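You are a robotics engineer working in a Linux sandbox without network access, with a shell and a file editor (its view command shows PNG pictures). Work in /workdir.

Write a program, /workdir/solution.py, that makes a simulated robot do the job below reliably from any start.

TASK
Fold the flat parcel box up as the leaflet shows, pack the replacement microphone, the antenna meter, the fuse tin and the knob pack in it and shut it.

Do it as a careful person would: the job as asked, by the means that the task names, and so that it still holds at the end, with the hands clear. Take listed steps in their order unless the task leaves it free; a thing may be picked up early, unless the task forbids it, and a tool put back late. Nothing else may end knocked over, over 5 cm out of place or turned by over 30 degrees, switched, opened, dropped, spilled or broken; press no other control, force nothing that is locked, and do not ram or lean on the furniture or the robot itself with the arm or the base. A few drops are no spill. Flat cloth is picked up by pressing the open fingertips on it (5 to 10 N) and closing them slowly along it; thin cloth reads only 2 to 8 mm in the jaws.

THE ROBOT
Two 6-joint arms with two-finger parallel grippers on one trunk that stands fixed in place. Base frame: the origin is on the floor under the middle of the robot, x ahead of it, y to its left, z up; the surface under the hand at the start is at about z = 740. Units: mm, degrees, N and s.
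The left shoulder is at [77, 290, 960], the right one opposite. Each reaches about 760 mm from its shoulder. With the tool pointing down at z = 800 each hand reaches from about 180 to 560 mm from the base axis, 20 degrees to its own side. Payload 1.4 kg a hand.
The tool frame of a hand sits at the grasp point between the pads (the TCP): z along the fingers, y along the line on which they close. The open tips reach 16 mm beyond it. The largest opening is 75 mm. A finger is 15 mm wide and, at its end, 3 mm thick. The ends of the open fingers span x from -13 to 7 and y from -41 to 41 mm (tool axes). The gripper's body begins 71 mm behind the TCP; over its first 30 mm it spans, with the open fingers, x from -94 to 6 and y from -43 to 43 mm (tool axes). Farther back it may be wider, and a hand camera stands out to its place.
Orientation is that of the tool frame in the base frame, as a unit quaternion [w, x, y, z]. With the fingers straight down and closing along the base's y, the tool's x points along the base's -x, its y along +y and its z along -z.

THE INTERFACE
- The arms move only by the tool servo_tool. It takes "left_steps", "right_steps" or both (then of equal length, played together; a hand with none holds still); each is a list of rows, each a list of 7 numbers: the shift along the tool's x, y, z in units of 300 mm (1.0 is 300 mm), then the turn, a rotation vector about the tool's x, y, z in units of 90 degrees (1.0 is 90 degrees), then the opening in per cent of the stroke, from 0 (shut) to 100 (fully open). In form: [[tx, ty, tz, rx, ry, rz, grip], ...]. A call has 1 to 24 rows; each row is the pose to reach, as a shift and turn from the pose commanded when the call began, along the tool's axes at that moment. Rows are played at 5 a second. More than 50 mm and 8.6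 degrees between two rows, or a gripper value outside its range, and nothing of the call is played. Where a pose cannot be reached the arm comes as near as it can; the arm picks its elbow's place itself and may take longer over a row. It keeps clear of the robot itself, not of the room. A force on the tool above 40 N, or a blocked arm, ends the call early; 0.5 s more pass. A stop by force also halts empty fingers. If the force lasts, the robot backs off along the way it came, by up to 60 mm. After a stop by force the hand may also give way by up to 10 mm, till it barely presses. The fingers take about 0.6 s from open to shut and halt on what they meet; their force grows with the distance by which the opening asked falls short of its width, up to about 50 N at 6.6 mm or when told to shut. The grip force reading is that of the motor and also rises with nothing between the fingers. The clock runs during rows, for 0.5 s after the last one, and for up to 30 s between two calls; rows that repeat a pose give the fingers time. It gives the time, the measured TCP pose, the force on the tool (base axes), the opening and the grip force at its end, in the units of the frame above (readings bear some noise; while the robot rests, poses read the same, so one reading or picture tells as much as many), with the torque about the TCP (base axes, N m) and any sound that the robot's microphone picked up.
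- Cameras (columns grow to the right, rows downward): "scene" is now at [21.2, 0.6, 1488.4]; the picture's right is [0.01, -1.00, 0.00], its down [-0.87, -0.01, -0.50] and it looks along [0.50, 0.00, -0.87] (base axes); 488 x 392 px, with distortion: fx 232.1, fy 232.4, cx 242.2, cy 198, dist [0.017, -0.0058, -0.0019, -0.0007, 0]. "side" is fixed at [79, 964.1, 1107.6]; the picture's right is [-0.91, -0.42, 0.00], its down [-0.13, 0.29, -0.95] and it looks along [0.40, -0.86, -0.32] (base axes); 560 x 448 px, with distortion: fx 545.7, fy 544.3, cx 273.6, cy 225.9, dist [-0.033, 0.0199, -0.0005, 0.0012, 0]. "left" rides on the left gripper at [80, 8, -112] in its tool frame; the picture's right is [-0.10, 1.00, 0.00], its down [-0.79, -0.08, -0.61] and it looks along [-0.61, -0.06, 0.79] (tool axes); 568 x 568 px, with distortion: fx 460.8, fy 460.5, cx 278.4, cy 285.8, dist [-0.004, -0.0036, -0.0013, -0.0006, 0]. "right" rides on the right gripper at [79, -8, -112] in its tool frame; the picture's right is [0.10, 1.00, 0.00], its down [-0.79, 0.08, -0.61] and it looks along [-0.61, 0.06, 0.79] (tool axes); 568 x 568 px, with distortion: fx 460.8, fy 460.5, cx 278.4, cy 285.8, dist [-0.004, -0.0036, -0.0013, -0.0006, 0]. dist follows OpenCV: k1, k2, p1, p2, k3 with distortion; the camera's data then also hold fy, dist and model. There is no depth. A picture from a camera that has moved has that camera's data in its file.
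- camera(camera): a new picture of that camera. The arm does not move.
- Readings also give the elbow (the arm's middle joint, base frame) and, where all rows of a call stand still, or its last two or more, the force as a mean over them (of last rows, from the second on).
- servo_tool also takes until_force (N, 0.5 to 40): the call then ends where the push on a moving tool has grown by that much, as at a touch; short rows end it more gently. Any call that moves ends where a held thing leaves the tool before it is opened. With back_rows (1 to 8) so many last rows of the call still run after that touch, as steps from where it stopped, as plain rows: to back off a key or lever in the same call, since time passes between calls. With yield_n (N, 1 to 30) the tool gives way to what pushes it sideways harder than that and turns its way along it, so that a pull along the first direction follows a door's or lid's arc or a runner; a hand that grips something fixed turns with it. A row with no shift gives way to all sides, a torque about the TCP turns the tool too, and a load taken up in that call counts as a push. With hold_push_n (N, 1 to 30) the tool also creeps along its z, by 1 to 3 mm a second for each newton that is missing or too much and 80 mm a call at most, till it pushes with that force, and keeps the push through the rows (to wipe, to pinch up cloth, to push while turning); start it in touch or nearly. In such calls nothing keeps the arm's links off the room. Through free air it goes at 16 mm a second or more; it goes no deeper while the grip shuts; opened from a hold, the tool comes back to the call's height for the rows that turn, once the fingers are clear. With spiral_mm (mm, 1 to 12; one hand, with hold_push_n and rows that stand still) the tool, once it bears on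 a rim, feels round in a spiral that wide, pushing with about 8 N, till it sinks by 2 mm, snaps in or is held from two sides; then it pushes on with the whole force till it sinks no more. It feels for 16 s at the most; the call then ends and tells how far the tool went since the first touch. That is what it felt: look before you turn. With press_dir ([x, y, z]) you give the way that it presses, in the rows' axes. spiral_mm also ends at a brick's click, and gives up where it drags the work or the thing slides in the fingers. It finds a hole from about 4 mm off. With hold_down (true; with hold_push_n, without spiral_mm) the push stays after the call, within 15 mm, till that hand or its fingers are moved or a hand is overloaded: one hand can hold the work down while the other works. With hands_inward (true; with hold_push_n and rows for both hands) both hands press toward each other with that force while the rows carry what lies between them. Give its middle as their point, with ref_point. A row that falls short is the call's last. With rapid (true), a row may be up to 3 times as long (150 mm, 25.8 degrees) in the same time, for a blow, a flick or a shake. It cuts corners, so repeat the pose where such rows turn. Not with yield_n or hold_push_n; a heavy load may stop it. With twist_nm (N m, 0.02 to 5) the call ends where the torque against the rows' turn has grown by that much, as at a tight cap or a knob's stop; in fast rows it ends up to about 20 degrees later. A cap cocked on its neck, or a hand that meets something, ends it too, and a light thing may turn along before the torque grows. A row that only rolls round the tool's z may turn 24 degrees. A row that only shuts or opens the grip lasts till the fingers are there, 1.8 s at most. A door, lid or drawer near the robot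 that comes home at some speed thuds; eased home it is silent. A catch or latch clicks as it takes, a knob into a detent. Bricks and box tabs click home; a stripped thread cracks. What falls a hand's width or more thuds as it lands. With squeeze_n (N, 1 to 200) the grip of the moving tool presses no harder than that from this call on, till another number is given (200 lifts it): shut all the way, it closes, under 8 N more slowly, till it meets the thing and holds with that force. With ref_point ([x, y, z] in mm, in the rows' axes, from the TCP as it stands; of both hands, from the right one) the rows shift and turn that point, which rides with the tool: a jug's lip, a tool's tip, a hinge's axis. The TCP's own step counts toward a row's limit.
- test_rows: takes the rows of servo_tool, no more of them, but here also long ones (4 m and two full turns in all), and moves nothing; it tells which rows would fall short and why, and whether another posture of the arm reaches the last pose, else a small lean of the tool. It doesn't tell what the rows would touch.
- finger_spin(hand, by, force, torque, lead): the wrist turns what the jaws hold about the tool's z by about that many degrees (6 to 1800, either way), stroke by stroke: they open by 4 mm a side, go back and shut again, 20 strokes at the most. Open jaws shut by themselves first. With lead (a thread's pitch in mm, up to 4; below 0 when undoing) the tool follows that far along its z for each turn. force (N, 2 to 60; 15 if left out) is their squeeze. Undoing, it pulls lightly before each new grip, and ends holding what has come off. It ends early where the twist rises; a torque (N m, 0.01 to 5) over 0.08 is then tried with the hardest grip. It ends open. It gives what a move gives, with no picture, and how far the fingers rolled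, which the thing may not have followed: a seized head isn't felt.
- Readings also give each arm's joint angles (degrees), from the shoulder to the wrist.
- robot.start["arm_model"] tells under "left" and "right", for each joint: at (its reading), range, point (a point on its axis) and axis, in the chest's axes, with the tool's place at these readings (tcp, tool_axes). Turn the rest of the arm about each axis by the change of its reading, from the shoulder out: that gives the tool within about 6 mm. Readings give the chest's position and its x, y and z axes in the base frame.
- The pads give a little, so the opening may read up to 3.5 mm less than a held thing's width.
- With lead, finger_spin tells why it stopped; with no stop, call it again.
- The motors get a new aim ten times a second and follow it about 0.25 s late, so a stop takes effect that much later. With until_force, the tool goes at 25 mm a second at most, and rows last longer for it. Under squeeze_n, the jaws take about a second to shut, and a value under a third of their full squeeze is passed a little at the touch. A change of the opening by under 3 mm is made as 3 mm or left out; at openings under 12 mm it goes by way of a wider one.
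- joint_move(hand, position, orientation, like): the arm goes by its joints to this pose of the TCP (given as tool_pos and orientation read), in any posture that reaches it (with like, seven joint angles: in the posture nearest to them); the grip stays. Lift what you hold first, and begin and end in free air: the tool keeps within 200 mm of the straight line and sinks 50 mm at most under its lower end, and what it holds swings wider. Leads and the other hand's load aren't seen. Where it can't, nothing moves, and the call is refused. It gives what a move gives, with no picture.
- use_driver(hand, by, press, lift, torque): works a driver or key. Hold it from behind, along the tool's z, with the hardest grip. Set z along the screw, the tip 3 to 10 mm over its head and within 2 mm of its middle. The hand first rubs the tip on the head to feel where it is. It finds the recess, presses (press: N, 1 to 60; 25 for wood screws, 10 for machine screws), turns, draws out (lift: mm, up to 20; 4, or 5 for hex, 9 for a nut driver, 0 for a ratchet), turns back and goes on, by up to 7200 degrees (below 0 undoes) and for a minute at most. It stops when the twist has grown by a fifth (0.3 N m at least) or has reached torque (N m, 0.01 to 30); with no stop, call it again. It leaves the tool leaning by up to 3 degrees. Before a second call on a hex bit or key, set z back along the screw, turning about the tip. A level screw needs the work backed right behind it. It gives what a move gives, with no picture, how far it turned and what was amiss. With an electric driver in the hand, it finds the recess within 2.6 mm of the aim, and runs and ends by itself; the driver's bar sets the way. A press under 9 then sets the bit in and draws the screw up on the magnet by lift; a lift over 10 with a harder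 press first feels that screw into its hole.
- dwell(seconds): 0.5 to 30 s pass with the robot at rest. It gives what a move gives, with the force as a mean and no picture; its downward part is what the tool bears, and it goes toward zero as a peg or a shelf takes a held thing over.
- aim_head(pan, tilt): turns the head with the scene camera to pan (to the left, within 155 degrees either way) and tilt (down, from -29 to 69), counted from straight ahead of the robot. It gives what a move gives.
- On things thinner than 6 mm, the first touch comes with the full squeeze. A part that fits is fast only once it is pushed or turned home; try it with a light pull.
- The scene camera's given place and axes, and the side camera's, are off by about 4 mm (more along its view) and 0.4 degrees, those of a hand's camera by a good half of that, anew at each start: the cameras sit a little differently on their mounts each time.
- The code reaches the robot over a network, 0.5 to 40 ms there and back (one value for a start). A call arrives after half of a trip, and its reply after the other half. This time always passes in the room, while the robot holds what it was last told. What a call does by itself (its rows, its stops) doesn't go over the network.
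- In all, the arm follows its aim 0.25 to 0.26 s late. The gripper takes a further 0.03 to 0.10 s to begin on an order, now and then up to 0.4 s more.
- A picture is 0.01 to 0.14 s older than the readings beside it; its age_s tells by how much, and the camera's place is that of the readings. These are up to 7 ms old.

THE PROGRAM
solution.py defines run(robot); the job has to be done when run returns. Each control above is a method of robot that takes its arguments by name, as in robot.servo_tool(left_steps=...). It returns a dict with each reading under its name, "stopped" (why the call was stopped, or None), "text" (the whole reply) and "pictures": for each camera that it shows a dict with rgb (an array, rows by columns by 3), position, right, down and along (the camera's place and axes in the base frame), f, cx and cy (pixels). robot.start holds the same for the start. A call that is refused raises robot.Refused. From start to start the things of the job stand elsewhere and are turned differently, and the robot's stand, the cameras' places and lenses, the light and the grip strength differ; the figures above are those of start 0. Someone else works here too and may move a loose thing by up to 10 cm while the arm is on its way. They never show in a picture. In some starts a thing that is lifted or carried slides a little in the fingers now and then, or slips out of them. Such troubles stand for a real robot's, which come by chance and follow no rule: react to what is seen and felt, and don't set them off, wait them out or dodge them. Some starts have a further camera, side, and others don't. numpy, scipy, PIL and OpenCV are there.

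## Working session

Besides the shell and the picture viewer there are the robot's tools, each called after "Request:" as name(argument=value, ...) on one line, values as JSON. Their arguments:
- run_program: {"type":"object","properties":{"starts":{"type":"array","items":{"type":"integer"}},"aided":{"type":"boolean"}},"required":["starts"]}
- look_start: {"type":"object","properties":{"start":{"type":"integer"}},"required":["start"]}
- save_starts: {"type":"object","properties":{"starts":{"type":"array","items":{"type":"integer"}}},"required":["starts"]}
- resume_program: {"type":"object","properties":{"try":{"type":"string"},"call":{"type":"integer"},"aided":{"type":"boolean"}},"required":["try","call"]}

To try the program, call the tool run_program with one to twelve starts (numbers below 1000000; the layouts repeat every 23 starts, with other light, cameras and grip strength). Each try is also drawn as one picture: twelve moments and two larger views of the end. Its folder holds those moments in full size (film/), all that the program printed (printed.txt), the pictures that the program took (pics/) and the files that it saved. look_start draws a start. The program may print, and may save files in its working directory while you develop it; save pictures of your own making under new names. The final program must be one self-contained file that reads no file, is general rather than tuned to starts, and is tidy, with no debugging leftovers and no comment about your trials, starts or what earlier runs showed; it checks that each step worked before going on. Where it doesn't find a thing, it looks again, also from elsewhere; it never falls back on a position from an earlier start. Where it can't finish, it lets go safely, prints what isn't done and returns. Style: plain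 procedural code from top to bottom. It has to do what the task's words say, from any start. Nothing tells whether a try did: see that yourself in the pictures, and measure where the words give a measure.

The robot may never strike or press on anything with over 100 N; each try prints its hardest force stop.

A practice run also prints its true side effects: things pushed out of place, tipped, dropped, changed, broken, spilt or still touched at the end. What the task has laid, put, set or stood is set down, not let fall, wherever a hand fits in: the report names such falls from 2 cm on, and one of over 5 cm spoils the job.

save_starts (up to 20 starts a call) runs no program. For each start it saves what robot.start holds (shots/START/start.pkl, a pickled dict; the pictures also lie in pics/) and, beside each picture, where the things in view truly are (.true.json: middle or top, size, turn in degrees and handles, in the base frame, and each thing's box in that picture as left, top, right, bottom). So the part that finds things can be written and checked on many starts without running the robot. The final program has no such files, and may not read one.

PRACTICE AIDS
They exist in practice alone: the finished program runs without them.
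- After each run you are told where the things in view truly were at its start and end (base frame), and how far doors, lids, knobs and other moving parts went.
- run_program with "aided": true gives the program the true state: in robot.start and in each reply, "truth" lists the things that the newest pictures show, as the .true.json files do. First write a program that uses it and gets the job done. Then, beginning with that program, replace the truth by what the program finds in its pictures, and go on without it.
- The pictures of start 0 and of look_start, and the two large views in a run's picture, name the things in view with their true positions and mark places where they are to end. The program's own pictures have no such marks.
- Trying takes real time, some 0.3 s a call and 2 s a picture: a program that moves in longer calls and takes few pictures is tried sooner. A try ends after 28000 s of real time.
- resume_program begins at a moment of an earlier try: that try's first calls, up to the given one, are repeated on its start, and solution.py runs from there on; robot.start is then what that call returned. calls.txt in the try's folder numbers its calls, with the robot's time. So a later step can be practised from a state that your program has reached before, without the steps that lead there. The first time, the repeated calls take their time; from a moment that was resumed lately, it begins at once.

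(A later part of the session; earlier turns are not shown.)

Request:
resume_program(try="016_start7", call=86, aided=true)

```text
start 7: the program ran to its end; ended at 446 s after 225 calls; force stops 1, the hardest at 40 N; side effects: pz box front is still touched; picture: runs/021_start7/film.png
truly, at the start (base frame, mm): flat parcel box middle [440.0, 136.0, 741.0], turned 7.0 degrees; replacement microphone middle [419.0, -250.0, 752.0], turned -96.0 degrees; flat parcel box inside top [440.0, 138.0, 743.0], turned 7.0 degrees; antenna meter middle [541.0, -155.0, 751.0], turned 112.0 degrees; fuse tin middle [448.0, -146.0, 749.0], turned 87.0 degrees; knob pack middle [325.0, -83.0, 750.0], turned -172.0 degrees; flat parcel box left side middle [314.0, 121.0, 741.0], turned to 0.0 degrees (shut 90.0, open 0.0); flat parcel box left front ear middle [326.0, 17.0, 741.0], turned to -0.0 degrees (shut 90.0, open 0.0); flat parcel box left back ear middle [302.0, 226.0, 741.0], turned to 0.0 degrees (shut 90.0, open 0.0); flat parcel box inner wall middle [461.0, -40.0, 741.0], turned to -0.0 degrees (shut 90.0, open 0.0); flat parcel box front wall middle [453.0, 27.0, 741.0], turned to -0.0 degrees (shut 90.0, open 0.0); flat parcel box back wall middle [427.0, 245.0, 741.0], turned to -0.0 degrees (shut 90.0, open 0.0); flat parcel box wall top middle [457.0, -7.0, 741.0], turned to -0.0 degrees (shut 90.0, open 0.0); flat parcel box left lid wing middle [300.0, 339.0, 741.0], turned to 0.0 degrees (shut 90.0, open 0.0); flat parcel box right side middle [566.0, 151.0, 741.0], turned to -0.0 degrees (shut 90.0, open 0.0); flat parcel box lid middle [415.0, 349.0, 741.0], turned to 0.0 degrees (shut 90.0, open 0.0)
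truly, at the end (base frame, mm): flat parcel box middle [380.0, 172.0, 742.0], turned 0.0 degrees; replacement microphone middle [419.0, -250.0, 752.0], turned -96.0 degrees; flat parcel box inside top [380.0, 174.0, 743.0], turned 0.0 degrees; antenna meter middle [541.0, -155.0, 751.0], turned 112.0 degrees; fuse tin middle [448.0, -146.0, 749.0], turned 87.0 degrees; knob pack middle [325.0, -83.0, 750.0], turned -172.0 degrees; flat parcel box front wall middle [381.0, 62.0, 741.0], turned to 0.1 degrees (shut 90.0, open 0.0); flat parcel box wall top middle [381.0, 28.0, 741.0], turned to 1.3 degrees (shut 90.0, open 0.0); flat parcel box inner wall middle [381.0, -5.0, 742.0], turned to 0.1 degrees (shut 90.0, open 0.0); flat parcel box right back ear middle [501.0, 278.0, 761.0], turned to 0.6 degrees (shut 90.0, open 0.0); flat parcel box left front ear middle [279.0, 66.0, 771.0], turned to 2.7 degrees (shut 90.0, open 0.0); flat parcel box back wall middle [380.0, 282.0, 742.0], turned to -0.5 degrees (shut 90.0, open 0.0); flat parcel box right front ear middle [502.0, 68.0, 759.0], turned to -1.4 degrees (shut 90.0, open 0.0); flat parcel box right side middle [501.0, 173.0, 760.0], turned to 37.0 degrees (shut 90.0, open 0.0); flat parcel box lid middle [379.0, 386.0, 742.0], turned to 0.2 degrees (shut 90.0, open 0.0); flat parcel box right lid wing middle [495.0, 391.0, 742.0], turned to 1.2 degrees (shut 90.0, open 0.0)
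truly, parts that move: flat parcel box left side turns from 90 (shut) to 0 (open) degrees: 0 at the start, 0 to 130.8 on the way, 76.2 at the end; flat parcel box left front ear turns from 90 (shut) to 0 (open) degrees: -0 at the start, -0 to 15.6 on the way, 2.7 at the end; flat parcel box left back ear turns from 90 (shut) to 0 (open) degrees: 0 at the start, 0 to 12.1 on the way, 0.3 at the end; flat parcel box inner wall turns from 90 (shut) to 0 (open) degrees: -0 at the start, -0 to 0.2 on the way, 0.1 at the end; flat parcel box front wall turns from 90 (shut) to 0 (open) degrees: -0 at the start, -3.7 to 0.5 on the way, 0.1 at the end; flat parcel box back wall turns from 90 (shut) to 0 (open) degrees: -0 at the start, -2.3 to 2 on the way, -0.5 at the end; flat parcel box wall top turns from 90 (shut) to 0 (open) degrees: -0 at the start, -0.1 to 2.6 on the way, 1.3 at the end; flat parcel box left lid wing turns from 90 (shut) to 0 (open) degrees: 0 at the start, 0 to 0.2 on the way, 0.1 at the end
  10.   -5.3] r [2.  7.4 2.9] F [-7  4  3] op 0.0 16.0 BW=-1 LBE=8 LFE=2 LS=109 L=1 RBE=0? RFE=-1 RLW=1? RS=36? WT=1 box [380, 172, 742] 0 0 
[292] ear 120 l [-93.9  67.3  22.1] e [-33.3   9.1  -3.9] r [2.2 7.5 2.5] F [0 3 0] op 0.0 16.3 LBE=2 LFE=2 LS=110 RBE=0? RFE=-1 RLW=1? RS=36? WT=1 box [380, 172, 741] 0 0 
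[293] ear 145 l [-94.8  52.8  22.9] e [-23.2   9.1  -3.1] r [1.9 5.  2.6] F [ 1  2 -1] op 0.0 16.8 LBE=1 LFE=2 LS=109 RBE=0? RFE=-1 RLW=1? RS=36 WT=1 box [380, 172, 741] 0 0 
[294] ear 165 l [-101.5   43.4   24. ] e [-17.2   7.1  -2. ] r [1.5 3.8 2. ] F [ 2  2 -1] op 0.0 16.5 LBE=1 LFE=2 LS=102 RBE=0? RFE=-1 RLW=1? RS=36 WT=1 box [380, 172, 741] 0 0 
[295] waited l [-101.7   43.4   23.8] e [-17.4   7.1  -2.2] r [1.5 3.8 2.4] F [1 1 0] op 0.0 16.2 LBE=1 LFE=2 LS=102 RBE=0? RFE=-1 RLW=1? RS=36 WT=1 box [380, 172, 741] 0 0 
[296] rest l [-59.1  91.9  87.2] e [ 3.6 -5.2  2.2] r [-1.8 -1.   0.1] F [ 0  0 -2] op 0.0 16.5 BW=0 LFE=2 LS=76 RBE=0? RFE=-1 RLW=1? RS=36? WT=1 box [380, 172, 742] 0 0 
[302] ear 0 l [ 90.4 116.5  21.8] e [-12.6  -1.3  -4.2] r [0.  3.  0.4] F [ 5  0 -1] op 0.0 16.1 LFE=2 LS=76? RBE=0 RFE=-1 RLW=1 RS=37 WT=1 box [380, 172, 742] 0 0 
[303] ear 30 l [ 67.1 115.4  22.5] e [-14.3   1.2  -3.5] r [0.1 3.8 1.8] F [ 4  1 -2] op 0.0 16.4 LFE=2 LS=76? RBE=0 RFE=-1 RLW=1 RS=37 WT=1 box [380, 172, 742] 0 0 
[304] ear 60 l [55.8 99.2 24. ] e [-8.9 -1.1 -2. ] r [0.2 2.7 1.5] F [ 3  0 -2] op 0.0 16.5 LFE=2 LS=76? RBE=0 RFE=-1 RLW=1 RS=37 WT=1 box [380, 172, 742] 0 0 
[305] ear 90 l [55.7 78.4 25.7] e [-1.3 -1.4 -0.3] r [0.  0.9 1. ] F [ 4  1 -1] op 0.0 15.9 LFE=2 LS=76? RBE=0 RFE=-1 RLW=1 RS=37 WT=1 box [380, 172, 742] 0 0 
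[306] ear 120 l [63.1 56.2 25.5] e [ 2.5 -2.1 -0.5] r [-0.2 -0.1  1.1] F [-4  0  1] op 0.0 16.8 LFE=2 LS=76 RBE=0 RFE=-1 RLW=1 RS=37 WT=1 box [380, 172, 742] 0 0 
[307] ear 145 l [77.1 42.9 27. ] e [ 5.5 -0.8  1. ] r [-0.6 -0.9  1.3] F [-4  1  1] op 0.0 16.5 LFE=2 LS=76 RBE=0 RFE=-1 RLW=1 RS=37 WT=1 box [380, 172, 742] 0 0 
[308] ear 165 l [95.2 35.2 28.6] e [10.9 -1.1  2.6] r [-0.6 -2.2  1.3] F [-4  1  2] op 0.0 16.2 LFE=2 LS=76 RBE=0 RFE=-1 RLW=1 RS=37 WT=1 box [380, 172, 742] 0 0 
[309] waited l [94.4 34.8 27.7] e [10.1 -1.5  1.7] r [-0.5 -1.9  1.2] F [-4  0  0] op 0.0 16.1 LFE=2 LS=76 RBE=0 RFE=-1 RLW=1 RS=37 WT=1 box [380, 172, 742] 0 0 
[310] rest l [61.3 98.5 82.1] e [-1.4  1.3 -2.9] r [0.4 0.3 0. ] F [-1  0 -1] op 0.0 16.7 LFE=2 LS=76? RBE=0 RFE=-1 RLW=1 RS=37 WT=1 box [380, 172, 742] 0 0 
MARK ears call 311 t 446.5
```

```bash
cd /workdir && ls && cat runs/021_start7/printed.txt | head -150
```

```text
__pycache__
arm.py
cal1.py
cal2.py
cal3.py
cal_views.pkl
ck
dev
fit7.pkl
geo.py
lib.py
mk.sh
mont.py
pics
runs
shots
solution.py
src
start0
t1.py
t2.py
t3.py
t4.py
t5.py
t6.py
t7.py
t8.py
tab.py
v
now 0.1 lean 8
[93] press l [-92.6  21.2   4.9] e [-3.1  1.2  0.9] r [-0.   0.7  0.1] F [ 1  3 25] op 74.5 0.1  box [426, 161, 742] 6 0 
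  NOTE 94 stopped in row 5 (left hand): the force on the tool passed its limit at 40 N (the readings are from after the stop); the commanded pose is now the measured one []
[94] sq l [-96.7  20.    4.1] e [ 0.  0. -0.] r [0. 0. 0.] F [-1  0  4] op 63.7 0.7  box [426, 161, 741] 6 0 
[95] roll 18 l [-102.    20.5    4.6] e [-4.7  0.5 -0.7] r [ 0.2  0.9 -0.1] F [-4  0 16] op 55.6 13.5 LS=20 box [428, 161, 741] 6 0 
[96] back l [-103.2   20.9    4.1] e [-9.7  0.9  0.1] r [ 0.1  2.  -0.1] F [ 1  0 13] op 55.6 14.0 LS=7 box [428, 161, 741] 6 0 
[97] open l [-94.4  19.1   7.8] e [-0.9 -0.9  0.8] r [ 0.   0.6 -0.1] F [3 0 0] op 74.5 0.1 LS=4 box [428, 161, 741] 6 0 
[98] clear l [-124.1   16.7   39.6] e [ 3.9 -3.3  2.9] r [-0.5 -0.9 -0.3] F [ 0  1 -2] op 74.5 0.0 LS=4 box [428, 161, 741] 6 0 
now 4.4 lean 9
[108] press l [-91.7  24.4   4.7] e [-2.3  4.4  0.7] r [-0.1  0.7  0.9] F [ 2  1 23] op 74.2 0.0 LS=4 box [428, 161, 741] 6 0 
[109] sq l [-98.7  23.7   3.6] e [-5.3  3.7 -0.4] r [0.1 1.5 0.9] F [-4  3 21] op 64.0 11.0 LS=4 box [427, 161, 741] 6 0 
[111] roll 44 l [-99.   21.9   4.2] e [-2.7  1.9 -2.5] r [ 0.6 -0.2  0.3] F [-4  0 15] op 56.3 12.0 LS=49 box [429, 162, 741] 6 0 
[112] back l [-100.3   22.8    4.6] e [-6.8  2.8  0.6] r [0.2 1.7 0.6] F [ 0  0 14] op 56.3 11.1 LS=25 box [429, 162, 741] 6 0 
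[113] open l [-94.9  17.8   5.5] e [-1.4 -2.2 -1.5] r [-0.4  0.4  0.1] F [ 3 -1 -2] op 74.9 0.1 LS=20 box [429, 162, 741] 6 0 
[114] clear l [-125.1   19.1   59.2] e [ 2.9 -0.9 -0. ] r [-0.3 -0.8  0. ] F [ 0  1 -1] op 74.9 0.0 LS=20 box [429, 162, 741] 6 0 
now 20.4 lean 9
[121] press l [-90.7  22.    4.6] e [-3.1  2.   0.6] r [0.4 0.3 0. ] F [ 1  2 23] op 74.5 0.0 LS=20 box [429, 162, 741] 6 0 
[122] sq l [-97.1  22.3   3.4] e [-6.5  2.3 -0.7] r [0.4 1.5 0.4] F [-3  0 21] op 66.1 7.2 LS=20 box [429, 162, 741] 6 0 
[124] roll 44 l [-97.6  20.2   3.9] e [ 0.   0.2 -4.1] r [ 0.2 -0.5  0.2] F [-4 -1 16] op 54.6 12.0 LS=61 box [430, 162, 741] 6 0 
[125] back l [-100.2   20.8    4.3] e [-6.7  0.8  0.3] r [-0.3  1.3  0.3] F [ 0  0 15] op 54.6 11.2 LS=32 box [430, 162, 741] 6 0 
[126] open l [-93.9  18.7   5.8] e [-0.4 -1.3 -1.2] r [-0.5  0.3  0.2] F [ 3  0 -1] op 74.5 0.1 LS=31 box [430, 162, 741] 6 0 
[127] clear l [-122.8   17.7   77.9] e [ 5.2 -2.3  2.7] r [-0.9 -1.7 -0. ] F [1 2 0] op 74.5 0.0 LS=31 box [430, 162, 741] 6 0 
now 31.6 lean 10
[137] press l [-83.9  19.2   6.3] e [ 1.  -0.8  2.3] r [-0.1 -0.3 -0. ] F [ 2  2 22] op 74.2 0.0 LS=31 box [430, 162, 741] 6 0 
[138] sq l [-94.8  19.6   3.4] e [-4.3 -0.4 -0.7] r [0.1 1.3 0.2] F [-1  0 17] op 60.9 6.5 LS=31 box [429, 162, 741] 6 0 
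[140] roll 44 l [-98.   18.6   5.6] e [ 1.8 -1.4 -4.5] r [ 0.3 -0.7  0.2] F [-4 -1 16] op 43.4 8.4 LS=81 box [430, 162, 741] 6 0 
[141] back l [-98.1  19.2   6. ] e [-4.6 -0.8  2. ] r [-0.3  0.7 -0.1] F [-1 -1 13] op 37.8 3.6 LS=56 box [430, 162, 741] 6 0 
[142] open l [-93.9  17.3   7.7] e [-0.4 -2.7  0.7] r [-0.6 -0.  -0.1] F [ 3  0 -1] op 74.9 0.0 LS=43 box [430, 163, 741] 6 0 
[143] clear l [-122.7   16.3   87.8] e [ 5.3 -3.7  1.4] r [-0.8 -1.3 -0.1] F [ 1  1 -2] op 74.9 0.0 LS=43 box [430, 163, 741] 6 0 
now 43.8 lean 11
[148] around l [-125.4   19.    23.6] e [ 0.6 -1.   0.5] r [-0.4 -0.2 -0.1] F [ 2 -2 -1] op 50.8 0.0 LS=43 box [430, 163, 741] 6 0 
[149] gripped l [-106.2   15.8   35. ] e [19.8 -4.2 11.9] r [-1.2 -4.9  0.4] F [0 0 0] op 2.4 27.1 LS=72 box [432, 162, 742] 6 0 
[150] upright l [-77.1  17.5  34.4] e [19.4 -2.5 10.9] r [-0.8 -4.1  0.8] F [-3  3  7] op 2.4 26.9 LS=83 box [431, 162, 741] 6 0 
[151] carried l [-70.8   5.5  36.5] e [ 25.7 -14.5  13. ] r [-3.5 -5.5  0.2] F [ 2 -4  4] op 2.4 27.4 BW=2 LS=82 box [420, 167, 744] -1 2 
[152] over 136 l [-62.7   7.6  27.2] e [ 18.  -12.4  10.4] r [-3.2 -3.3  2.6] F [1 0 5] op 2.4 26.9 LS=130 box [403, 171, 741] -1 0 
[153] waited l [-63.5   7.7  27.1] e [ 17.2 -12.3  10.3] r [-3.2 -3.2  2.5] F [ 2 -1  6] op 2.4 26.4 LS=130 box [402, 171, 741] -1 0 
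[159] back l [-110.2   12.7   33.4] e [-9.6 -7.3 10.3] r [-2.4  1.8 -0.8] F [-8  7 38] op 2.4 26.9 LS=80 box [382, 174, 741] -1 0 
[161] rest l [-99.9  20.7  86.7] e [12.4  0.7  1.7] r [ 0.7 -3.   1.4] F [ 0  1 -2] op 40.2 0.1 LS=76 box [384, 173, 742] -1 0 
MARK near call 162 t 230.6
now 0.1 lean 9
[171] press l [85.5 22.3 -1.2] e [-4.   2.3 -5.2] r [ 0.   0.4 -0.1] F [ 0  1 20] op 74.9 0.0 LS=76 RBE=0 box [384, 173, 741] -1 0 
[172] sq l [97.8 22.9 -0.2] e [ 1.5  2.9 -4.1] r [-0.1 -1.2 -0.3] F [ 0  1 10] op 58.4 9.3 LS=76 RBE=0 RS=2 box [383, 173, 741] -1 0 
[173] roll 18 l [96.3 23.   1.9] e [ 2.4  3.  -2.2] r [ 1.  -1.5  0.6] F [ 3 -1 10] op 57.7 9.8 LS=76 RBE=0 RS=22 box [383, 173, 741] -1 0 
[174] back l [97.  22.1 -0.4] e [ 3.5  2.1 -4.4] r [ 0.4 -0.6  0.4] F [-3  1 17] op 57.4 9.0 LS=76 RBE=0 RS=8 box [383, 173, 741] -1 0 
[175] open l [91.2 22.5  1.4] e [-2.3  2.5 -5.6] r [0.3 0.6 0.5] F [-5  0  1] op 74.9 0.0 LS=76 RBE=0 RS=7 box [383, 173, 741] -1 0 
[176] clear l [129.3  21.4  35.5] e [ 1.3  1.4 -1.2] r [ 0.2 -0.3  0.2] F [-1  0 -1] op 74.9 0.1 LS=76 RBE=0 RS=7 box [383, 173, 741] -1 0 
now 7.7 lean 9
[186] press l [85.9 21.  -0.8] e [-3.3  1.  -4.8] r [-0.2  0.1  0.2] F [-4  1 18] op 74.9 0.1 LS=76 RBE=0 RS=7 box [383, 173, 741] -1 0 
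[187] sq l [96.7 21.6 -0.4] e [ 0.7  1.6 -4.3] r [-0.2 -0.9 -0.2] F [ 3 -1 12] op 58.4 13.1 LS=76 RBE=0 RS=9 box [383, 173, 741] -1 0 
  NOTE 188 stopped in row 20 (left hand): the arm was blocked (hand on something outside); the commanded pose is now the measured one []
[188] roll 54 l [92.6 21.5  8.1] e [ 0. -0. -0.] r [0. 0. 0.] F [-3  1  4] op 53.9 3.3 LS=75 RBE=0 RS=67 box [382, 173, 741] 0 0 
[189] back l [98.  21.7  7.5] e [4.5 1.7 3.5] r [-0.7 -0.6  1. ] F [-4  2 21] op 40.2 11.2 LS=75 RBE=0 RS=34 box [380, 173, 741] 0 0 
[190] open l [101.8  21.    5.3] e [ 8.3  1.  -1.7] r [-0.8 -1.4  1.2] F [-1  0  2] op 74.9 0.0 LS=75 RBE=0 RLW=1 RS=15 box [380, 173, 741] 0 0 
[191] clear l [133.6  19.4  72.1] e [ 5.6 -0.6  2.6] r [-0.  -1.1 -0. ] F [-1 -1 -1] op 74.9 0.2 LS=75 RBE=0 RLW=1 RS=19 box [381, 173, 742] 0 0 
now 19.2 lean 10
[201] press l [85.4 20.8 -0.5] e [-2.5  0.8 -4.5] r [0.  0.3 0.2] F [-1  0 16] op 74.9 0.1 LS=75 RBE=0 RLW=1 RS=19 box [381, 173, 741] 0 0 
[202] sq l [95.8 22.  -0.2] e [-0.4  2.  -4.1] r [ 0.  -0.4 -0.1] F [ 3  0 12] op 55.3 13.3 LS=75 RBE=0 RLW=1 RS=21 box [380, 173, 741] 0 0 
  NOTE 203 stopped in row 20 (left hand): the arm was blocked (hand on something outside); the commanded pose is now the measured one []
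[203] roll 54 l [91.5 22.3 10. ] e [-0.  0. -0.] r [0. 0. 0.] F [-2  2  3] op 47.9 5.6 LS=75 RBE=0 RLW=1 RS=82 box [380, 172, 741] 0 0 
  NOTE 204 stopped in row 2 (left hand): the held thing left the tool; the commanded pose is now the measured one []
[204] back l [89.3 22.9 17.5] e [ 0. -0. -0.] r [0. 0. 0.] F [-3  2  4] op 34.6 9.3 LS=75 RBE=0 RLW=1 RS=85 box [380, 172, 741] 1 0 
[205] open l [93.6 18.9 12.7] e [ 0.1 -1.1  5.7] r [-0.1 -1.2 -0.2] F [-2  0  1] op 74.5 0.1 LS=75 RBE=0 RLW=1 RS=43 box [376, 172, 742] 0 0 
[206] clear l [139.8  20.   92. ] e [11.8 -0.  11. ] r [-0.7 -3.4  0.3] F [ 0  0 -1] op 74.5 0.1 LS=75 RBE=0 RLW=1 RS=34 box [377, 172, 741] 1 0 
now 34.3 lean 10
[213] around l [132.9  21.1  22.9] e [ 1.3  1.1 -0.2] r [-0.1 -0.2  0.4] F [-4  1  1] op 50.8 0.0 LS=75 RBE=0 RLW=1 RS=34 box [377, 172, 741] 1 0 
[214] gripped l [132.1  20.5  26. ] e [0.6 0.5 2.8] r [-1.3  0.3  0.8] F [2 1 6] op 12.9 20.9 LS=75 RBE=0 RLW=1 RS=40 box [373, 172, 741] 0 0 
[215] upright l [83.4 21.9 42.3] e [-13.1   1.9  18.8] r [-0.3  2.7  0.6] F [3 1 4] op 6.6 22.3 LS=75 RBE=0 RLW=1 RS=67 box [373, 172, 741] 0 0 
[216] carried l [99.6 13.2 44.5] e [ 3.1 -6.8 21. ] r [-1.2 -1.3 -0. ] F [ 4 -3  3] op 6.3 21.0 LS=75 RBE=0 RLW=1 RS=73 box [373, 172, 741] 0 0 
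  NOTE 217 stopped in row 15 (left hand): the held thing left the tool; the commanded pose is now the measured one []
[217] over 141 l [70.7 22.1  6.4] e [ 0.  0. -0.] r [0. 0. 0.] F [0 0 1] op 0.0 8.5 LS=75 RBE=0 RLW=1 RS=48 box [373, 172, 741] 0 0 
[218] waited l [73.  23.   8.7] e [2.3 0.9 2.3] r [ 0.1 -0.9 -0.1] F [0 1 0] op 0.0 9.3 LS=75 RBE=0 RLW=1 RS=48 box [373, 172, 741] 0 0 
[224] back l [97.5 20.2 21.8] e [-1.9  0.2 -1.5] r [-0.1  0.3  0.1] F [-4  0  1] op 0.0 8.1 LS=75 RBE=0 RLW=1 RS=37 box [374, 172, 741] 0 0 
[226] rest l [118.6  18.3  95.6] e [10.9 -1.7  9.8] r [-0.8 -3.   0.1] F [0 0 1] op 39.9 0.0 LS=75 RBE=0 RLW=1 RS=36 box [379, 172, 742] 0 0 
MARK sides call 227 t 326.9
[236] hold l [-10.1  42.1   2.3] e [-0.1  2.1 -0.7] r [0.2 0.  0.1] F [-1  1 27] op 0.0 0.0 LS=75 RBE=0 RLW=1? RS=36 box [379, 172, 741] 0 0 
[243] ear 0 r [ -97.  -113.7   29.5] e [6.  4.1 3.5] r [ 0.7 -1.2 -0.4] F [-3 -2  2] op 0.0 37.2 LFE=7 LS=90 RBE=0 RLW=1? RS=36 box [379, 172, 741] 0 0 
[244] ear 30 r [ -85.4 -113.4   27.8] e [-4.   0.7  1.8] r [0.2 0.7 0.3] F [-5 -5  3] op 0.0 37.6 LFE=15 LS=97 RBE=0 RLW=1? RS=36 box [379, 172, 742] 0 0 
[245] ear 60 r [ -84.7 -107.2   23.8] e [-20.   -6.9  -2.2] r [-1.1  3.9  1.1] F [-8 -5  5] op 0.0 37.4 BW=0 FW=-1 LFE=15 LS=102 RBE=0 RLW=1? RS=36 WT=1 box [380, 172, 742] 0 1 
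[246] ear 90 r [-87.6 -95.   19.1] e [-30.6 -15.2  -6.9] r [-3.4  6.1  1. ] F [-8 -9  5] op 0.0 37.3 BW=1 FW=-3 LFE=15 LS=106 RBE=0 RLW=1? RS=36 WT=2 box [380, 172, 743] 0 1 
[247] ear 120 r [-91.4 -78.9  17.8] e [-30.8 -20.6  -8.2] r [-4.   6.7  1.1] F [-6 -9  6] op 0.0 37.3 BW=1 FW=-3 LFE=15 LS=108 RBE=0 RLW=1? RS=36 WT=2 box [380, 172, 743] 0 1 
[248] ear 145 r [-96.7 -55.7  18.1] e [-25.  -12.   -7.9] r [-2.9  4.8  1. ] F [-4 -6  3] op 0.0 37.6 BW=1 FW=-3 LFE=15 LS=106 RBE=0 RLW=1? RS=36 WT=2 box [380, 172, 743] 0 1 
[249] ear 165 r [-103.1  -47.8   18.2] e [-18.8 -11.5  -7.8] r [-2.6  4.   0.2] F [-1 -1 -1] op 0.0 37.3 BW=0 FW=-1 LFE=14 LS=102 RBE=0 RLW=1? RS=36 WT=1 box [380, 172, 742] 0 0 
[250] waited r [-103.2  -47.7   18.6] e [-18.9 -11.5  -7.4] r [-2.5  4.1  0. ] F [0 0 2] op 0.0 37.1 BW=0 FW=-1 LFE=14 LS=102 RBE=0 RLW=1? RS=36 WT=1 box [380, 172, 742] 0 0 
[251] rest r [-66.  -90.   90.1] e [-3.4  7.2  5.1] r [2.  0.5 1.1] F [-1  0 -1] op 0.0 37.8 LFE=3 LS=77 RBE=0 RLW=1? RS=36 WT=1 box [380, 172, 741] 0 0 
[260] ear 0 r [  95.  -122.5   17.2] e [-8.  -4.7 -8.8] r [-1.3  2.1 -0.1] F [ 5  3 -1] op 0.0 37.5 LFE=3? LS=76 RBE=0 RFE=-1 RLW=1? RS=36 WT=1 box [380, 172, 741] 0 0 
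[261] ear 30 r [  74.3 -113.6   21.6] e [-7.1  0.6 -4.4] r [-0.2  2.   0.2] F [ 4  3 -1] op 0.0 37.1 LFE=3? LS=76 RBE=0 RFE=-1 RLW=1? RS=36 WT=1 box [380, 172, 741] 0 0 
[262] ear 60 r [ 61.4 -94.3  24.5] e [-3.2  6.  -1.5] r [1.1 0.8 0.8] F [ 4  4 -2] op 0.0 37.2 LFE=3 LS=76 RBE=0 RFE=-1 RLW=1? RS=36 WT=1 box [380, 172, 741] 0 0 
[263] ear 90 r [ 59.2 -71.3  31. ] e [2.2 8.5 5. ] r [ 1.9 -0.8  0.7] F [-4 -3  3] op 0.0 37.5 LFE=3 LS=76 RBE=0 RFE=-1 RLW=1? RS=36 WT=1 box [380, 172, 741] 0 0 
[264] ear 120 r [ 71.2 -51.   33.7] e [10.6  7.2  7.7] r [ 2.2 -2.   0.2] F [-4 -3  0] op 0.0 37.3 LFE=3? LS=76 RBE=0 RFE=-1 RLW=1? RS=36 WT=1 box [380, 172, 741] 0 0 
[265] ear 145 r [ 85.9 -41.1  32.5] e [14.3  2.6  6.5] r [ 1.6 -2.5 -0.6] F [-4 -4  1] op 0.0 37.9 LFE=3? LS=76 RBE=0 RFE=-1 RLW=1? RS=36 WT=1 box [380, 172, 741] 0 0 ROOM 38
[266] ear 165 r [ 97.5 -31.3  33.4] e [13.3  4.9  7.4] r [ 1.6 -2.6 -0.5] F [-4 -4  1] op 0.0 37.3 LFE=3? LS=76 RBE=0 RFE=-1 RLW=1? RS=36 WT=1 box [380, 172, 741] 0 0 ROOM 37
[267] waited r [ 95.1 -33.6  31.5] e [10.8  2.7  5.5] r [ 1.  -2.  -0.4] F [-5 -5  1] op 0.0 37.3 LFE=3? LS=76 RBE=0 RFE=-1 RLW=1? RS=36 WT=1 box [380, 172, 741] 0 0 
[268] rest r [ 63.6 -95.3  83. ] e [ 0.9  1.9 -2. ] r [ 0.  -0.1 -0.1] F [ 1  1 -2] op 0.0 37.8 LFE=3? LS=76 RBE=0 RFE=-1 RLW=1? RS=36 WT=1 box [380, 172, 741] 0 0 ROOM 38
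[280] hold r [  -7.9 -117.9   -2.5] e [-7.9 -5.9 -5.5] r [-1.3  1.4 -0. ] F [ 0  2 26] op 74.9 0.0 LFE=3 LS=76 RBE=0? RFE=-1 RLW=1? RS=36 WT=1 box [380, 172, 742] 0 0 
[288] ear 0 l [-99.1 116.6  26. ] e [ 3.9 -1.2  0. ] r [-0.2 -0.9 -0. ] F [-2 -1  1] op 0.0 16.5 LBE=8 LFE=3 LS=92 RBE=0? RFE=-1 RLW=1? RS=36? WT=1 box [380, 172, 741] 0 0 
[289] ear 30 l [-89.7 114.3  25. ] e [-8.2  0.1 -1. ] r [-0.4  1.8  1.9] F [-5  1  1] op 0.0 17.0 BW=0 LBE=11 LFE=3 LS=101 RBE=0? RFE=-1 RLW=1? RS=36? WT=1 box [380, 172, 742] 0 0 
[290] ear 60 l [-90.2 104.2  22.2] e [-25.5   4.   -3.8] r [0.7 5.3 2.6] F [-6  4  3] op 0.0 15.6 BW=-2 LBE=12 LFE=3 LS=107 L=1 RBE=0? RFE=-1 RLW=1? RS=36? WT=1 box [380, 172, 742] 0 1 
[291] ear 90 l [-93.3  89.8  20.7] e [-36.3  10.   -5.3] r [2.  7.4 2.9] F [-7  4  3] op 0.0 16.0 BW=-1 LBE=8 LFE=2 LS=109 L=1 RBE=0? RFE=-1 RLW=1? RS=36? WT=1 box [380, 172, 742] 0 0 
[292] ear 120 l [-93.9  67.3  22.1] e [-33.3   9.1  -3.9] r [2.2 7.5 2.5] F [0 3 0] op 0.0 16.3 LBE=2 LFE=2 LS=110 RBE=0? RFE=-1 RLW=1? RS=36? WT=1 box [380, 172, 741] 0 0 
[293] ear 145 l [-94.8  52.8  22.9] e [-23.2   9.1  -3.1] r [1.9 5.  2.6] F [ 1  2 -1] op 0.0 16.8 LBE=1 LFE=2 LS=109 RBE=0? RFE=-1 RLW=1? RS=36 WT=1 box [380, 172, 741] 0 0 
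[294] ear 165 l [-101.5   43.4   24. ] e [-17.2   7.1  -2. ] r [1.5 3.8 2. ] F [ 2  2 -1] op 0.0 16.5 LBE=1 LFE=2 LS=102 RBE=0? RFE=-1 RLW=1? RS=36 WT=1 box [380, 172, 741] 0 0 
[295] waited l [-101.7   43.4   23.8] e [-17.4   7.1  -2.2] r [1.5 3.8 2.4] F [1 1 0] op 0.0 16.2 LBE=1 LFE=2 LS=102 RBE=0? RFE=-1 RLW=1? RS=36 WT=1 box [380, 172, 741] 0 0 
[296] rest l [-59.1  91.9  87.2] e [ 3.6 -5.2  2.2] r [-1.8 -1.   0.1] F [ 0  0 -2] op 0.0 16.5 BW=0 LFE=2 LS=76 RBE=0? RFE=-1 RLW=1? RS=36? WT=1 box [380, 172, 742] 0 0 
[302] ear 0 l [ 90.4 116.5  21.8] e [-12.6  -1.3  -4.2] r [0.  3.  0.4] F [ 5  0 -1] op 0.0 16.1 LFE=2 LS=76? RBE=0 RFE=-1 RLW=1 RS=37 WT=1 box [380, 172, 742] 0 0 
[303] ear 30 l [ 67.1 115.4  22.5] e [-14.3   1.2  -3.5] r [0.1 3.8 1.8] F [ 4  1 -2] op 0.0 16.4 LFE=2 LS=76? RBE=0 RFE=-1 RLW=1 RS=37 WT=1 box [380, 172, 742] 0 0 
[304] ear 60 l [55.8 99.2 24. ] e [-8.9 -1.1 -2. ] r [0.2 2.7 1.5] F [ 3  0 -2] op 0.0 16.5 LFE=2 LS=76? RBE=0 RFE=-1 RLW=1 RS=37 WT=1 box [380, 172, 742] 0 0 
[305] ear 90 l [55.7 78.4 25.7] e [-1.3 -1.4 -0.3] r [0.  0.9 1. ] F [ 4  1 -1] op 0.0 15.9 LFE=2 LS=76? RBE=0 RFE=-1 RLW=1 RS=37 WT=1 box [380, 172, 742] 0 0 
[306] ear 120 l [63.1 56.2 25.5] e [ 2.5 -2.1 -0.5] r [-0.2 -0.1  1.1] F [-4  0  1] op 0.0 16.8 LFE=2 LS=76 RBE=0 RFE=-1 RLW=1 RS=37 WT=1 box [380, 172, 742] 0 0 
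[307] ear 145 l [77.1 42.9 27. ] e [ 5.5 -0.8  1. ] r [-0.6 -0.9  1.3] F [-4  1  1] op 0.0 16.5 LFE=2 LS=76 RBE=0 RFE=-1 RLW=1 RS=37 WT=1 box [380, 172, 742] 0 0 
[308] ear 165 l [95.2 35.2 28.6] e [10.9 -1.1  2.6] r [-0.6 -2.2  1.3] F [-4  1  2] op 0.0 16.2 LFE=2 LS=76 RBE=0 RFE=-1 RLW=1 RS=37 WT=1 box [380, 172, 742] 0 0 
[309] waited l [94.4 34.8 27.7] e [10.1 -1.5  1.7] r [-0.5 -1.9  1.2] F [-4  0  0] op 0.0 16.1 LFE=2 LS=76 RBE=0 RFE=-1 RLW=1 RS=37 WT=1 box [380, 172, 742] 0 0 
[310] rest l [61.3 98.5 82.1] e [-1.4  1.3 -2.9] r [0.4 0.3 0. ] F [-1  0 -1] op 0.0 16.7 LFE=2 LS=76? RBE=0 RFE=-1 RLW=1 RS=37 WT=1 box [380, 172, 742] 0 0 
MARK ears call 311 t 446.5
```

```bash
cd /workdir && cat src/a_kin.py src/b_move.py
```

```text
"""Fold the flat parcel box, pack the four things in it and shut it."""
import cv2
import numpy as np
from scipy.ndimage import gaussian_filter, gaussian_filter1d, map_coordinates
from scipy.optimize import least_squares
from scipy.spatial.transform import Rotation

# ---------------------------------------------------------------- geometry

X, Y, Z = np.eye(3)
DOWN = np.diag([-1., 1., -1.])
SIDE = {'left': 1, 'right': -1}
LIMITS = np.array([[-148, 173], [-88, 118], [2, 175], [-88, 88], [2, 178], [-118, 118]], float)
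STIFFNESS = np.array([80., 80, 80, 10, 10, 10])      # N m per radian
FRICTION = np.array([.45, 1.3, .8, .75, .7, .8])     # degrees by which a joint trails its aim
BACKLASH = np.array([.17, 0, 0, .05, .1, .16])
TIP = np.array([.5, 0, 16])                          # middle of the finger ends, tool frame
HULL = np.array([[x, y * s, z] for s in (-1, 1) for x, y, z in
                 [(0, 41, 16), (-94, 62, -52), (7, 62, -52), (98, 26, -100), (-94, 43, -110)]], float)
TABLE = 740.


def unit(v):
    return np.asarray(v, float) / np.linalg.norm(v)


def turn(vector):
    """Rotation matrix of a rotation vector in degrees."""
    return cv2.Rodrigues(np.radians(np.asarray(vector, float)))[0]


def rot(axis, degrees):
    return turn(unit(axis) * degrees)


def turn_of(R):
    return np.degrees(Rotation.from_matrix(R).as_rotvec())


def frame(z, x):
    """Tool axes with the fingers along z and the camera's side toward x."""
    z = unit(z)
    x = unit(x - z * np.dot(x, z))
    return np.array([x, np.cross(z, x), z]).T


def forward(hand, q):
    """TCP, tool axes, joint places and joint axes at the joint angles q."""
    s = SIDE[hand]
    R = rot(Z, -s * q[0])
    p1 = np.array([60., 300 * s, 960])
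    p2 = p1 + R[:, 0] * 20
    axes = [-s * Z, R[:, 1], R[:, 1], R[:, 1]]
    R = R @ rot(Y, q[1])
    p3 = p2 + R[:, 2] * 264
    R = R @ rot(Y, q[2] - 90)
    p4 = p3 + R @ [245, 0, 60]
    R = R @ rot(Y, q[3] - 90)
    p5 = p4 - R[:, 2] * 74
    axes.append(s * R[:, 0])
    R = R @ rot(X, s * (q[4] - 90))
    axes.append(s * R[:, 2])
    R = R @ rot(Z, s * q[5])
    return p5 + R @ [-44, 0, -166.3], R @ DOWN, np.array([p1, p2, p3, p4, p5, p5]), np.array(axes)


def inverse(hand, p, R):
    """Joint angles for a tool pose, and the room left to the nearest limit (below 0: out of reach)."""
    s = SIDE[hand]
    wrist = p - 44 * R[:, 0] - 166.3 * R[:, 2] - [60, 300 * s, 960]
    azimuth = np.degrees(np.arctan2(wrist[1], wrist[0]))
    M = rot(Z, -azimuth) @ R @ DOWN
    lean = np.degrees(np.arcsin(np.clip(-M[1, 2], -1, 1)))
    pitch = np.degrees(np.arctan2(M[0, 2], M[2, 2]))
    M = rot(X, -lean) @ rot(Y, -pitch) @ M
    r = np.hypot(wrist[0], wrist[1]) - 20 + 74 * np.sin(np.radians(pitch))
    z = wrist[2] + 74 * np.cos(np.radians(pitch))
    span, fore = np.hypot(r, z), np.hypot(245, 60)
    bend = np.arccos(np.clip((span ** 2 - 264 ** 2 - fore ** 2) / (2 * 264 * fore), -1, 1))
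    q2 = np.degrees(np.arctan2(r, z) - np.arctan2(fore * np.sin(bend), 264 + fore * np.cos(bend)))
    q3 = np.degrees(bend + np.arctan2(60, 245))
    q = np.array([-s * azimuth, q2, q3, pitch + 180 - q2 - q3, 90 + s * lean,
                  s * np.degrees(np.arctan2(M[1, 0], M[0, 0]))])
    return q, min((q - LIMITS[:, 0]).min(), (LIMITS[:, 1] - q).min(), 258 + fore - span)



def balls(hand, q):
    """The arm as a set of balls: their middles and radii."""
    p, R, places, axes = forward(hand, q)
    tool = lambda *point: p + R @ point
    rods = [(places[1], places[2], 45, 6), (places[2], places[2], 60, 1), (places[2], places[3], 40, 7),
            (places[3], places[4], 38, 3), (places[4], places[4] + axes[4] * SIDE[hand] * 62, 36, 3),
            (tool(-44, 0, -90), tool(-44, 0, -170), 32, 4), (tool(0, 0, -125), tool(82, 0, -118), 22, 4)]
    rods += [(tool(x, -46, -68), tool(x, 46, -68), 20, 5) for x in (-10, -44, -78)]
    rods += [(tool(0, y, 8), tool(-20, y, -35), 16, 3) for y in (-30, 0, 30)]
    return (np.vstack([np.linspace(a, b, n) for a, b, radius, n in rods]),
            np.concatenate([[radius] * n for a, b, radius, n in rods]))


def arm_gap(angles):
    """The room between the two arms at these joint angles."""
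    (a, r), (b, s) = (balls(hand, angles[hand]) for hand in SIDE)
    return (np.linalg.norm(a[:, None] - b, axis=2) - r[:, None] - s).min()

# ---------------------------------------------------------------- moving

S = {}       # the robot, its newest readings and what is known of the room
ARM = {}     # for each hand: its calibration and what it was last told


class GiveUp(Exception):
    pass


def call(name, **arguments):
    reply = getattr(S['robot'], name)(**arguments)
    S['read'] = {**S['read'], **reply}
    return reply


def motors(hand):
    return np.delete(np.array(S['read'][hand + '_joint angles'], float), 2)


def joints(hand):
    return motors(hand) - BACKLASH * np.clip((ARM[hand]['told'] - motors(hand)) / .2, -1, 1)


def opening(hand):
    return S['read'][hand + '_opening']


def true_pose(hand, q):
    p, R = forward(hand, q + ARM[hand]['offset'])[:2]
    return p + ARM[hand]['shift'], R


def solve(hand, p, R):
    """Joint readings at which the tool truly has this pose, and the room to the limits."""
    q, room = inverse(hand, p - ARM[hand]['shift'], R)
    q = q - ARM[hand]['offset']
    return q, min(room + 4, (q - LIMITS[:, 0]).min(), (LIMITS[:, 1] - q).min())


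def where(hand, point=TIP):
    p, R = true_pose(hand, joints(hand))
    return p + R @ point


def yielding(hand, q, force, point):
    """By how many degrees the soft joints must be overdriven to push with this force at a tool point."""
    p, R, places, axes = forward(hand, q)
    return np.degrees((np.cross(p + R @ point - places, force) * axes).sum(1) / 1000 / STIFFNESS)


def take_over(hand):
    """Start planning from where the arm stands."""
    q = motors(hand)
    ARM[hand].update(q=q, told=q, way=np.zeros(6), push=np.zeros(6))


def begin(robot):
    S.update(robot=robot, read=dict(robot.start))
    for hand in SIDE:
        ARM[hand] = dict(offset=np.zeros(6), shift=np.zeros(3), mount=np.zeros(6), grip=100.,
                         lead=FRICTION.copy(), sag=np.zeros(6))
        take_over(hand)


def aim(hand, q, push, grip):
    """One row: the joint aims that bring the arm to q against its friction."""
    arm = ARM[hand]
    arm['way'] = np.clip(arm['way'] + (q - arm['q']) / .15, -1, 1)
    arm.update(q=q, push=push)
    told = q + arm['lead'] * arm['way'] + arm['sag'] + push
    return np.clip(told, LIMITS[:, 0] + .7, LIMITS[:, 1] - .7), grip, q


def plan(hand, stops, point=TIP, step=35., angle=7., gap=None, force=(0, 0, 0), rest=0):
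    """Rows that carry a tool point in straight lines through stops, each a place and tool axes."""
    arm = ARM[hand]
    p0, R0 = true_pose(hand, arm['q'])
    p0, push0, poses = p0 + R0 @ point, arm['push'], []
    for p, R in stops:
        p, R = p0 if p is None else p, R0 if R is None else R
        spin = turn_of(R0.T @ R)
        n = int(np.ceil(max(np.linalg.norm(p - p0) / step, np.linalg.norm(spin) / angle, .5)))
        poses += [(p0 + (p - p0) * i / n, R0 @ turn(spin * i / n)) for i in range(1, n + 1)]
        p0, R0 = p, R
    path = [solve(hand, p - R @ point, R) for p, R in poses]
    if min(room for q, room in path) < -3:
        raise GiveUp('a pose is out of the %s arm\'s reach' % hand)
    grip = arm['grip'] if gap is None else gap / .75
    rows = []
    for i, (q, room) in enumerate(path):
        share = min(1., (i + 1) / min(len(path), 3))
        push = push0 * (1 - share) + yielding(hand, q, np.array(force, float), point) * share
        rows.append(aim(hand, q, push, grip))
    return rows + rows[-1:] * rest


def play(plans, **options):
    """Play the rows of one hand or of both. Tells whether all of them ran."""
    queue = {hand: [] for hand in plans}
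    last = {hand: ARM[hand]['told'] for hand in plans}
    for i in range(max(map(len, plans.values()))):
        rows = {hand: plans[hand][min(i, len(plans[hand]) - 1)] for hand in plans}
        room = arm_gap({hand: (rows[hand][2] if hand in rows else ARM[hand]['q']) + ARM[hand]['offset'] for hand in SIDE})
        S['room'] = min(S.get('room', 999), room)
        if room < 0:
            for hand in plans:
                ARM[hand]['q'] = motors(hand)
            raise GiveUp('the arms would touch')
        pairs = [(forward(hand, last[hand]), forward(hand, rows[hand][0])) for hand in plans]
        n = int(max(max(np.linalg.norm(b[0] - a[0]) / 44, np.linalg.norm(turn_of(a[1].T @ b[1])) / 7.8)
                    for a, b in pairs)) + 1
        for hand, (q, grip, _) in rows.items():
            queue[hand] += [(last[hand] + (q - last[hand]) * j / n, grip) for j in range(1, n + 1)]
            last[hand] = q
    for first in range(0, max(map(len, queue.values())), 20):
        steps = {}
        for hand in plans:
            p0, R0 = forward(hand, ARM[hand]['told'])[:2]
            steps[hand + '_steps'] = []
            for q, grip in queue[hand][first:first + 20]:
                p, R = forward(hand, q)[:2]
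                row = [*R0.T @ (p - p0) / 300, *turn_of(R0.T @ R) / 90, np.clip(grip, 0, 100)]
                steps[hand + '_steps'].append([float(value) for value in row])
                ARM[hand].update(told=q, grip=grip)
        reply = call('servo_tool', **steps, **options)
        if reply['stopped'] or any('reach' in key for key in reply):
            for hand in SIDE if reply['stopped'] else plans:
                take_over(hand)
            return False
    return True


def move(hand, *stops, squeeze=None, **how):
    return play({hand: plan(hand, stops, **how)}, **({'squeeze_n': squeeze} if squeeze else {}))


def swing(hand, p, R, gap=None, point=TIP):
    """Go through free air by the joints."""
    arm = ARM[hand]
    start, (goal, room) = arm['q'], solve(hand, p - R @ point, R)
    if room < -3:
        raise GiveUp('a pose is out of the %s arm\'s reach' % hand)
    n = int(np.abs(goal - start).max() / 7) + 1
    grip = arm['grip'] if gap is None else gap / .75
    return play({hand: [aim(hand, start + (goal - start) * i / n, np.zeros(6), grip) for i in range(1, n + 1)]})


def settle(hand, point=TIP, within=1.):
    """In free air, learn the joints' friction and sag till the arm stands where it should."""
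    arm = ARM[hand]
    play({hand: [aim(hand, arm['q'], arm['push'], arm['grip'])]})
    for _ in range(4):
        p, R = true_pose(hand, arm['q'])
        miss = arm['q'] - joints(hand)
        if np.linalg.norm(p + R @ point - where(hand, point)) < within and np.abs(miss).max() < .45:
            break
        off = np.abs(miss) > [.09, .09, .09, .17, .17, .25]
        lesson = np.clip(miss, -.6, .6) * (np.abs(arm['way']) > .9) * off
        arm['lead'] = np.clip(arm['lead'] + lesson * arm['way'] / 2, .3 * FRICTION, 2 * FRICTION)
        arm['sag'] = np.clip(arm['sag'] + lesson / 2, -1.5, 1.5)
        arm['way'] = np.where(off, np.sign(miss), arm['way'])
        play({hand: [aim(hand, arm['q'], arm['push'], arm['grip'])] * 2})
```

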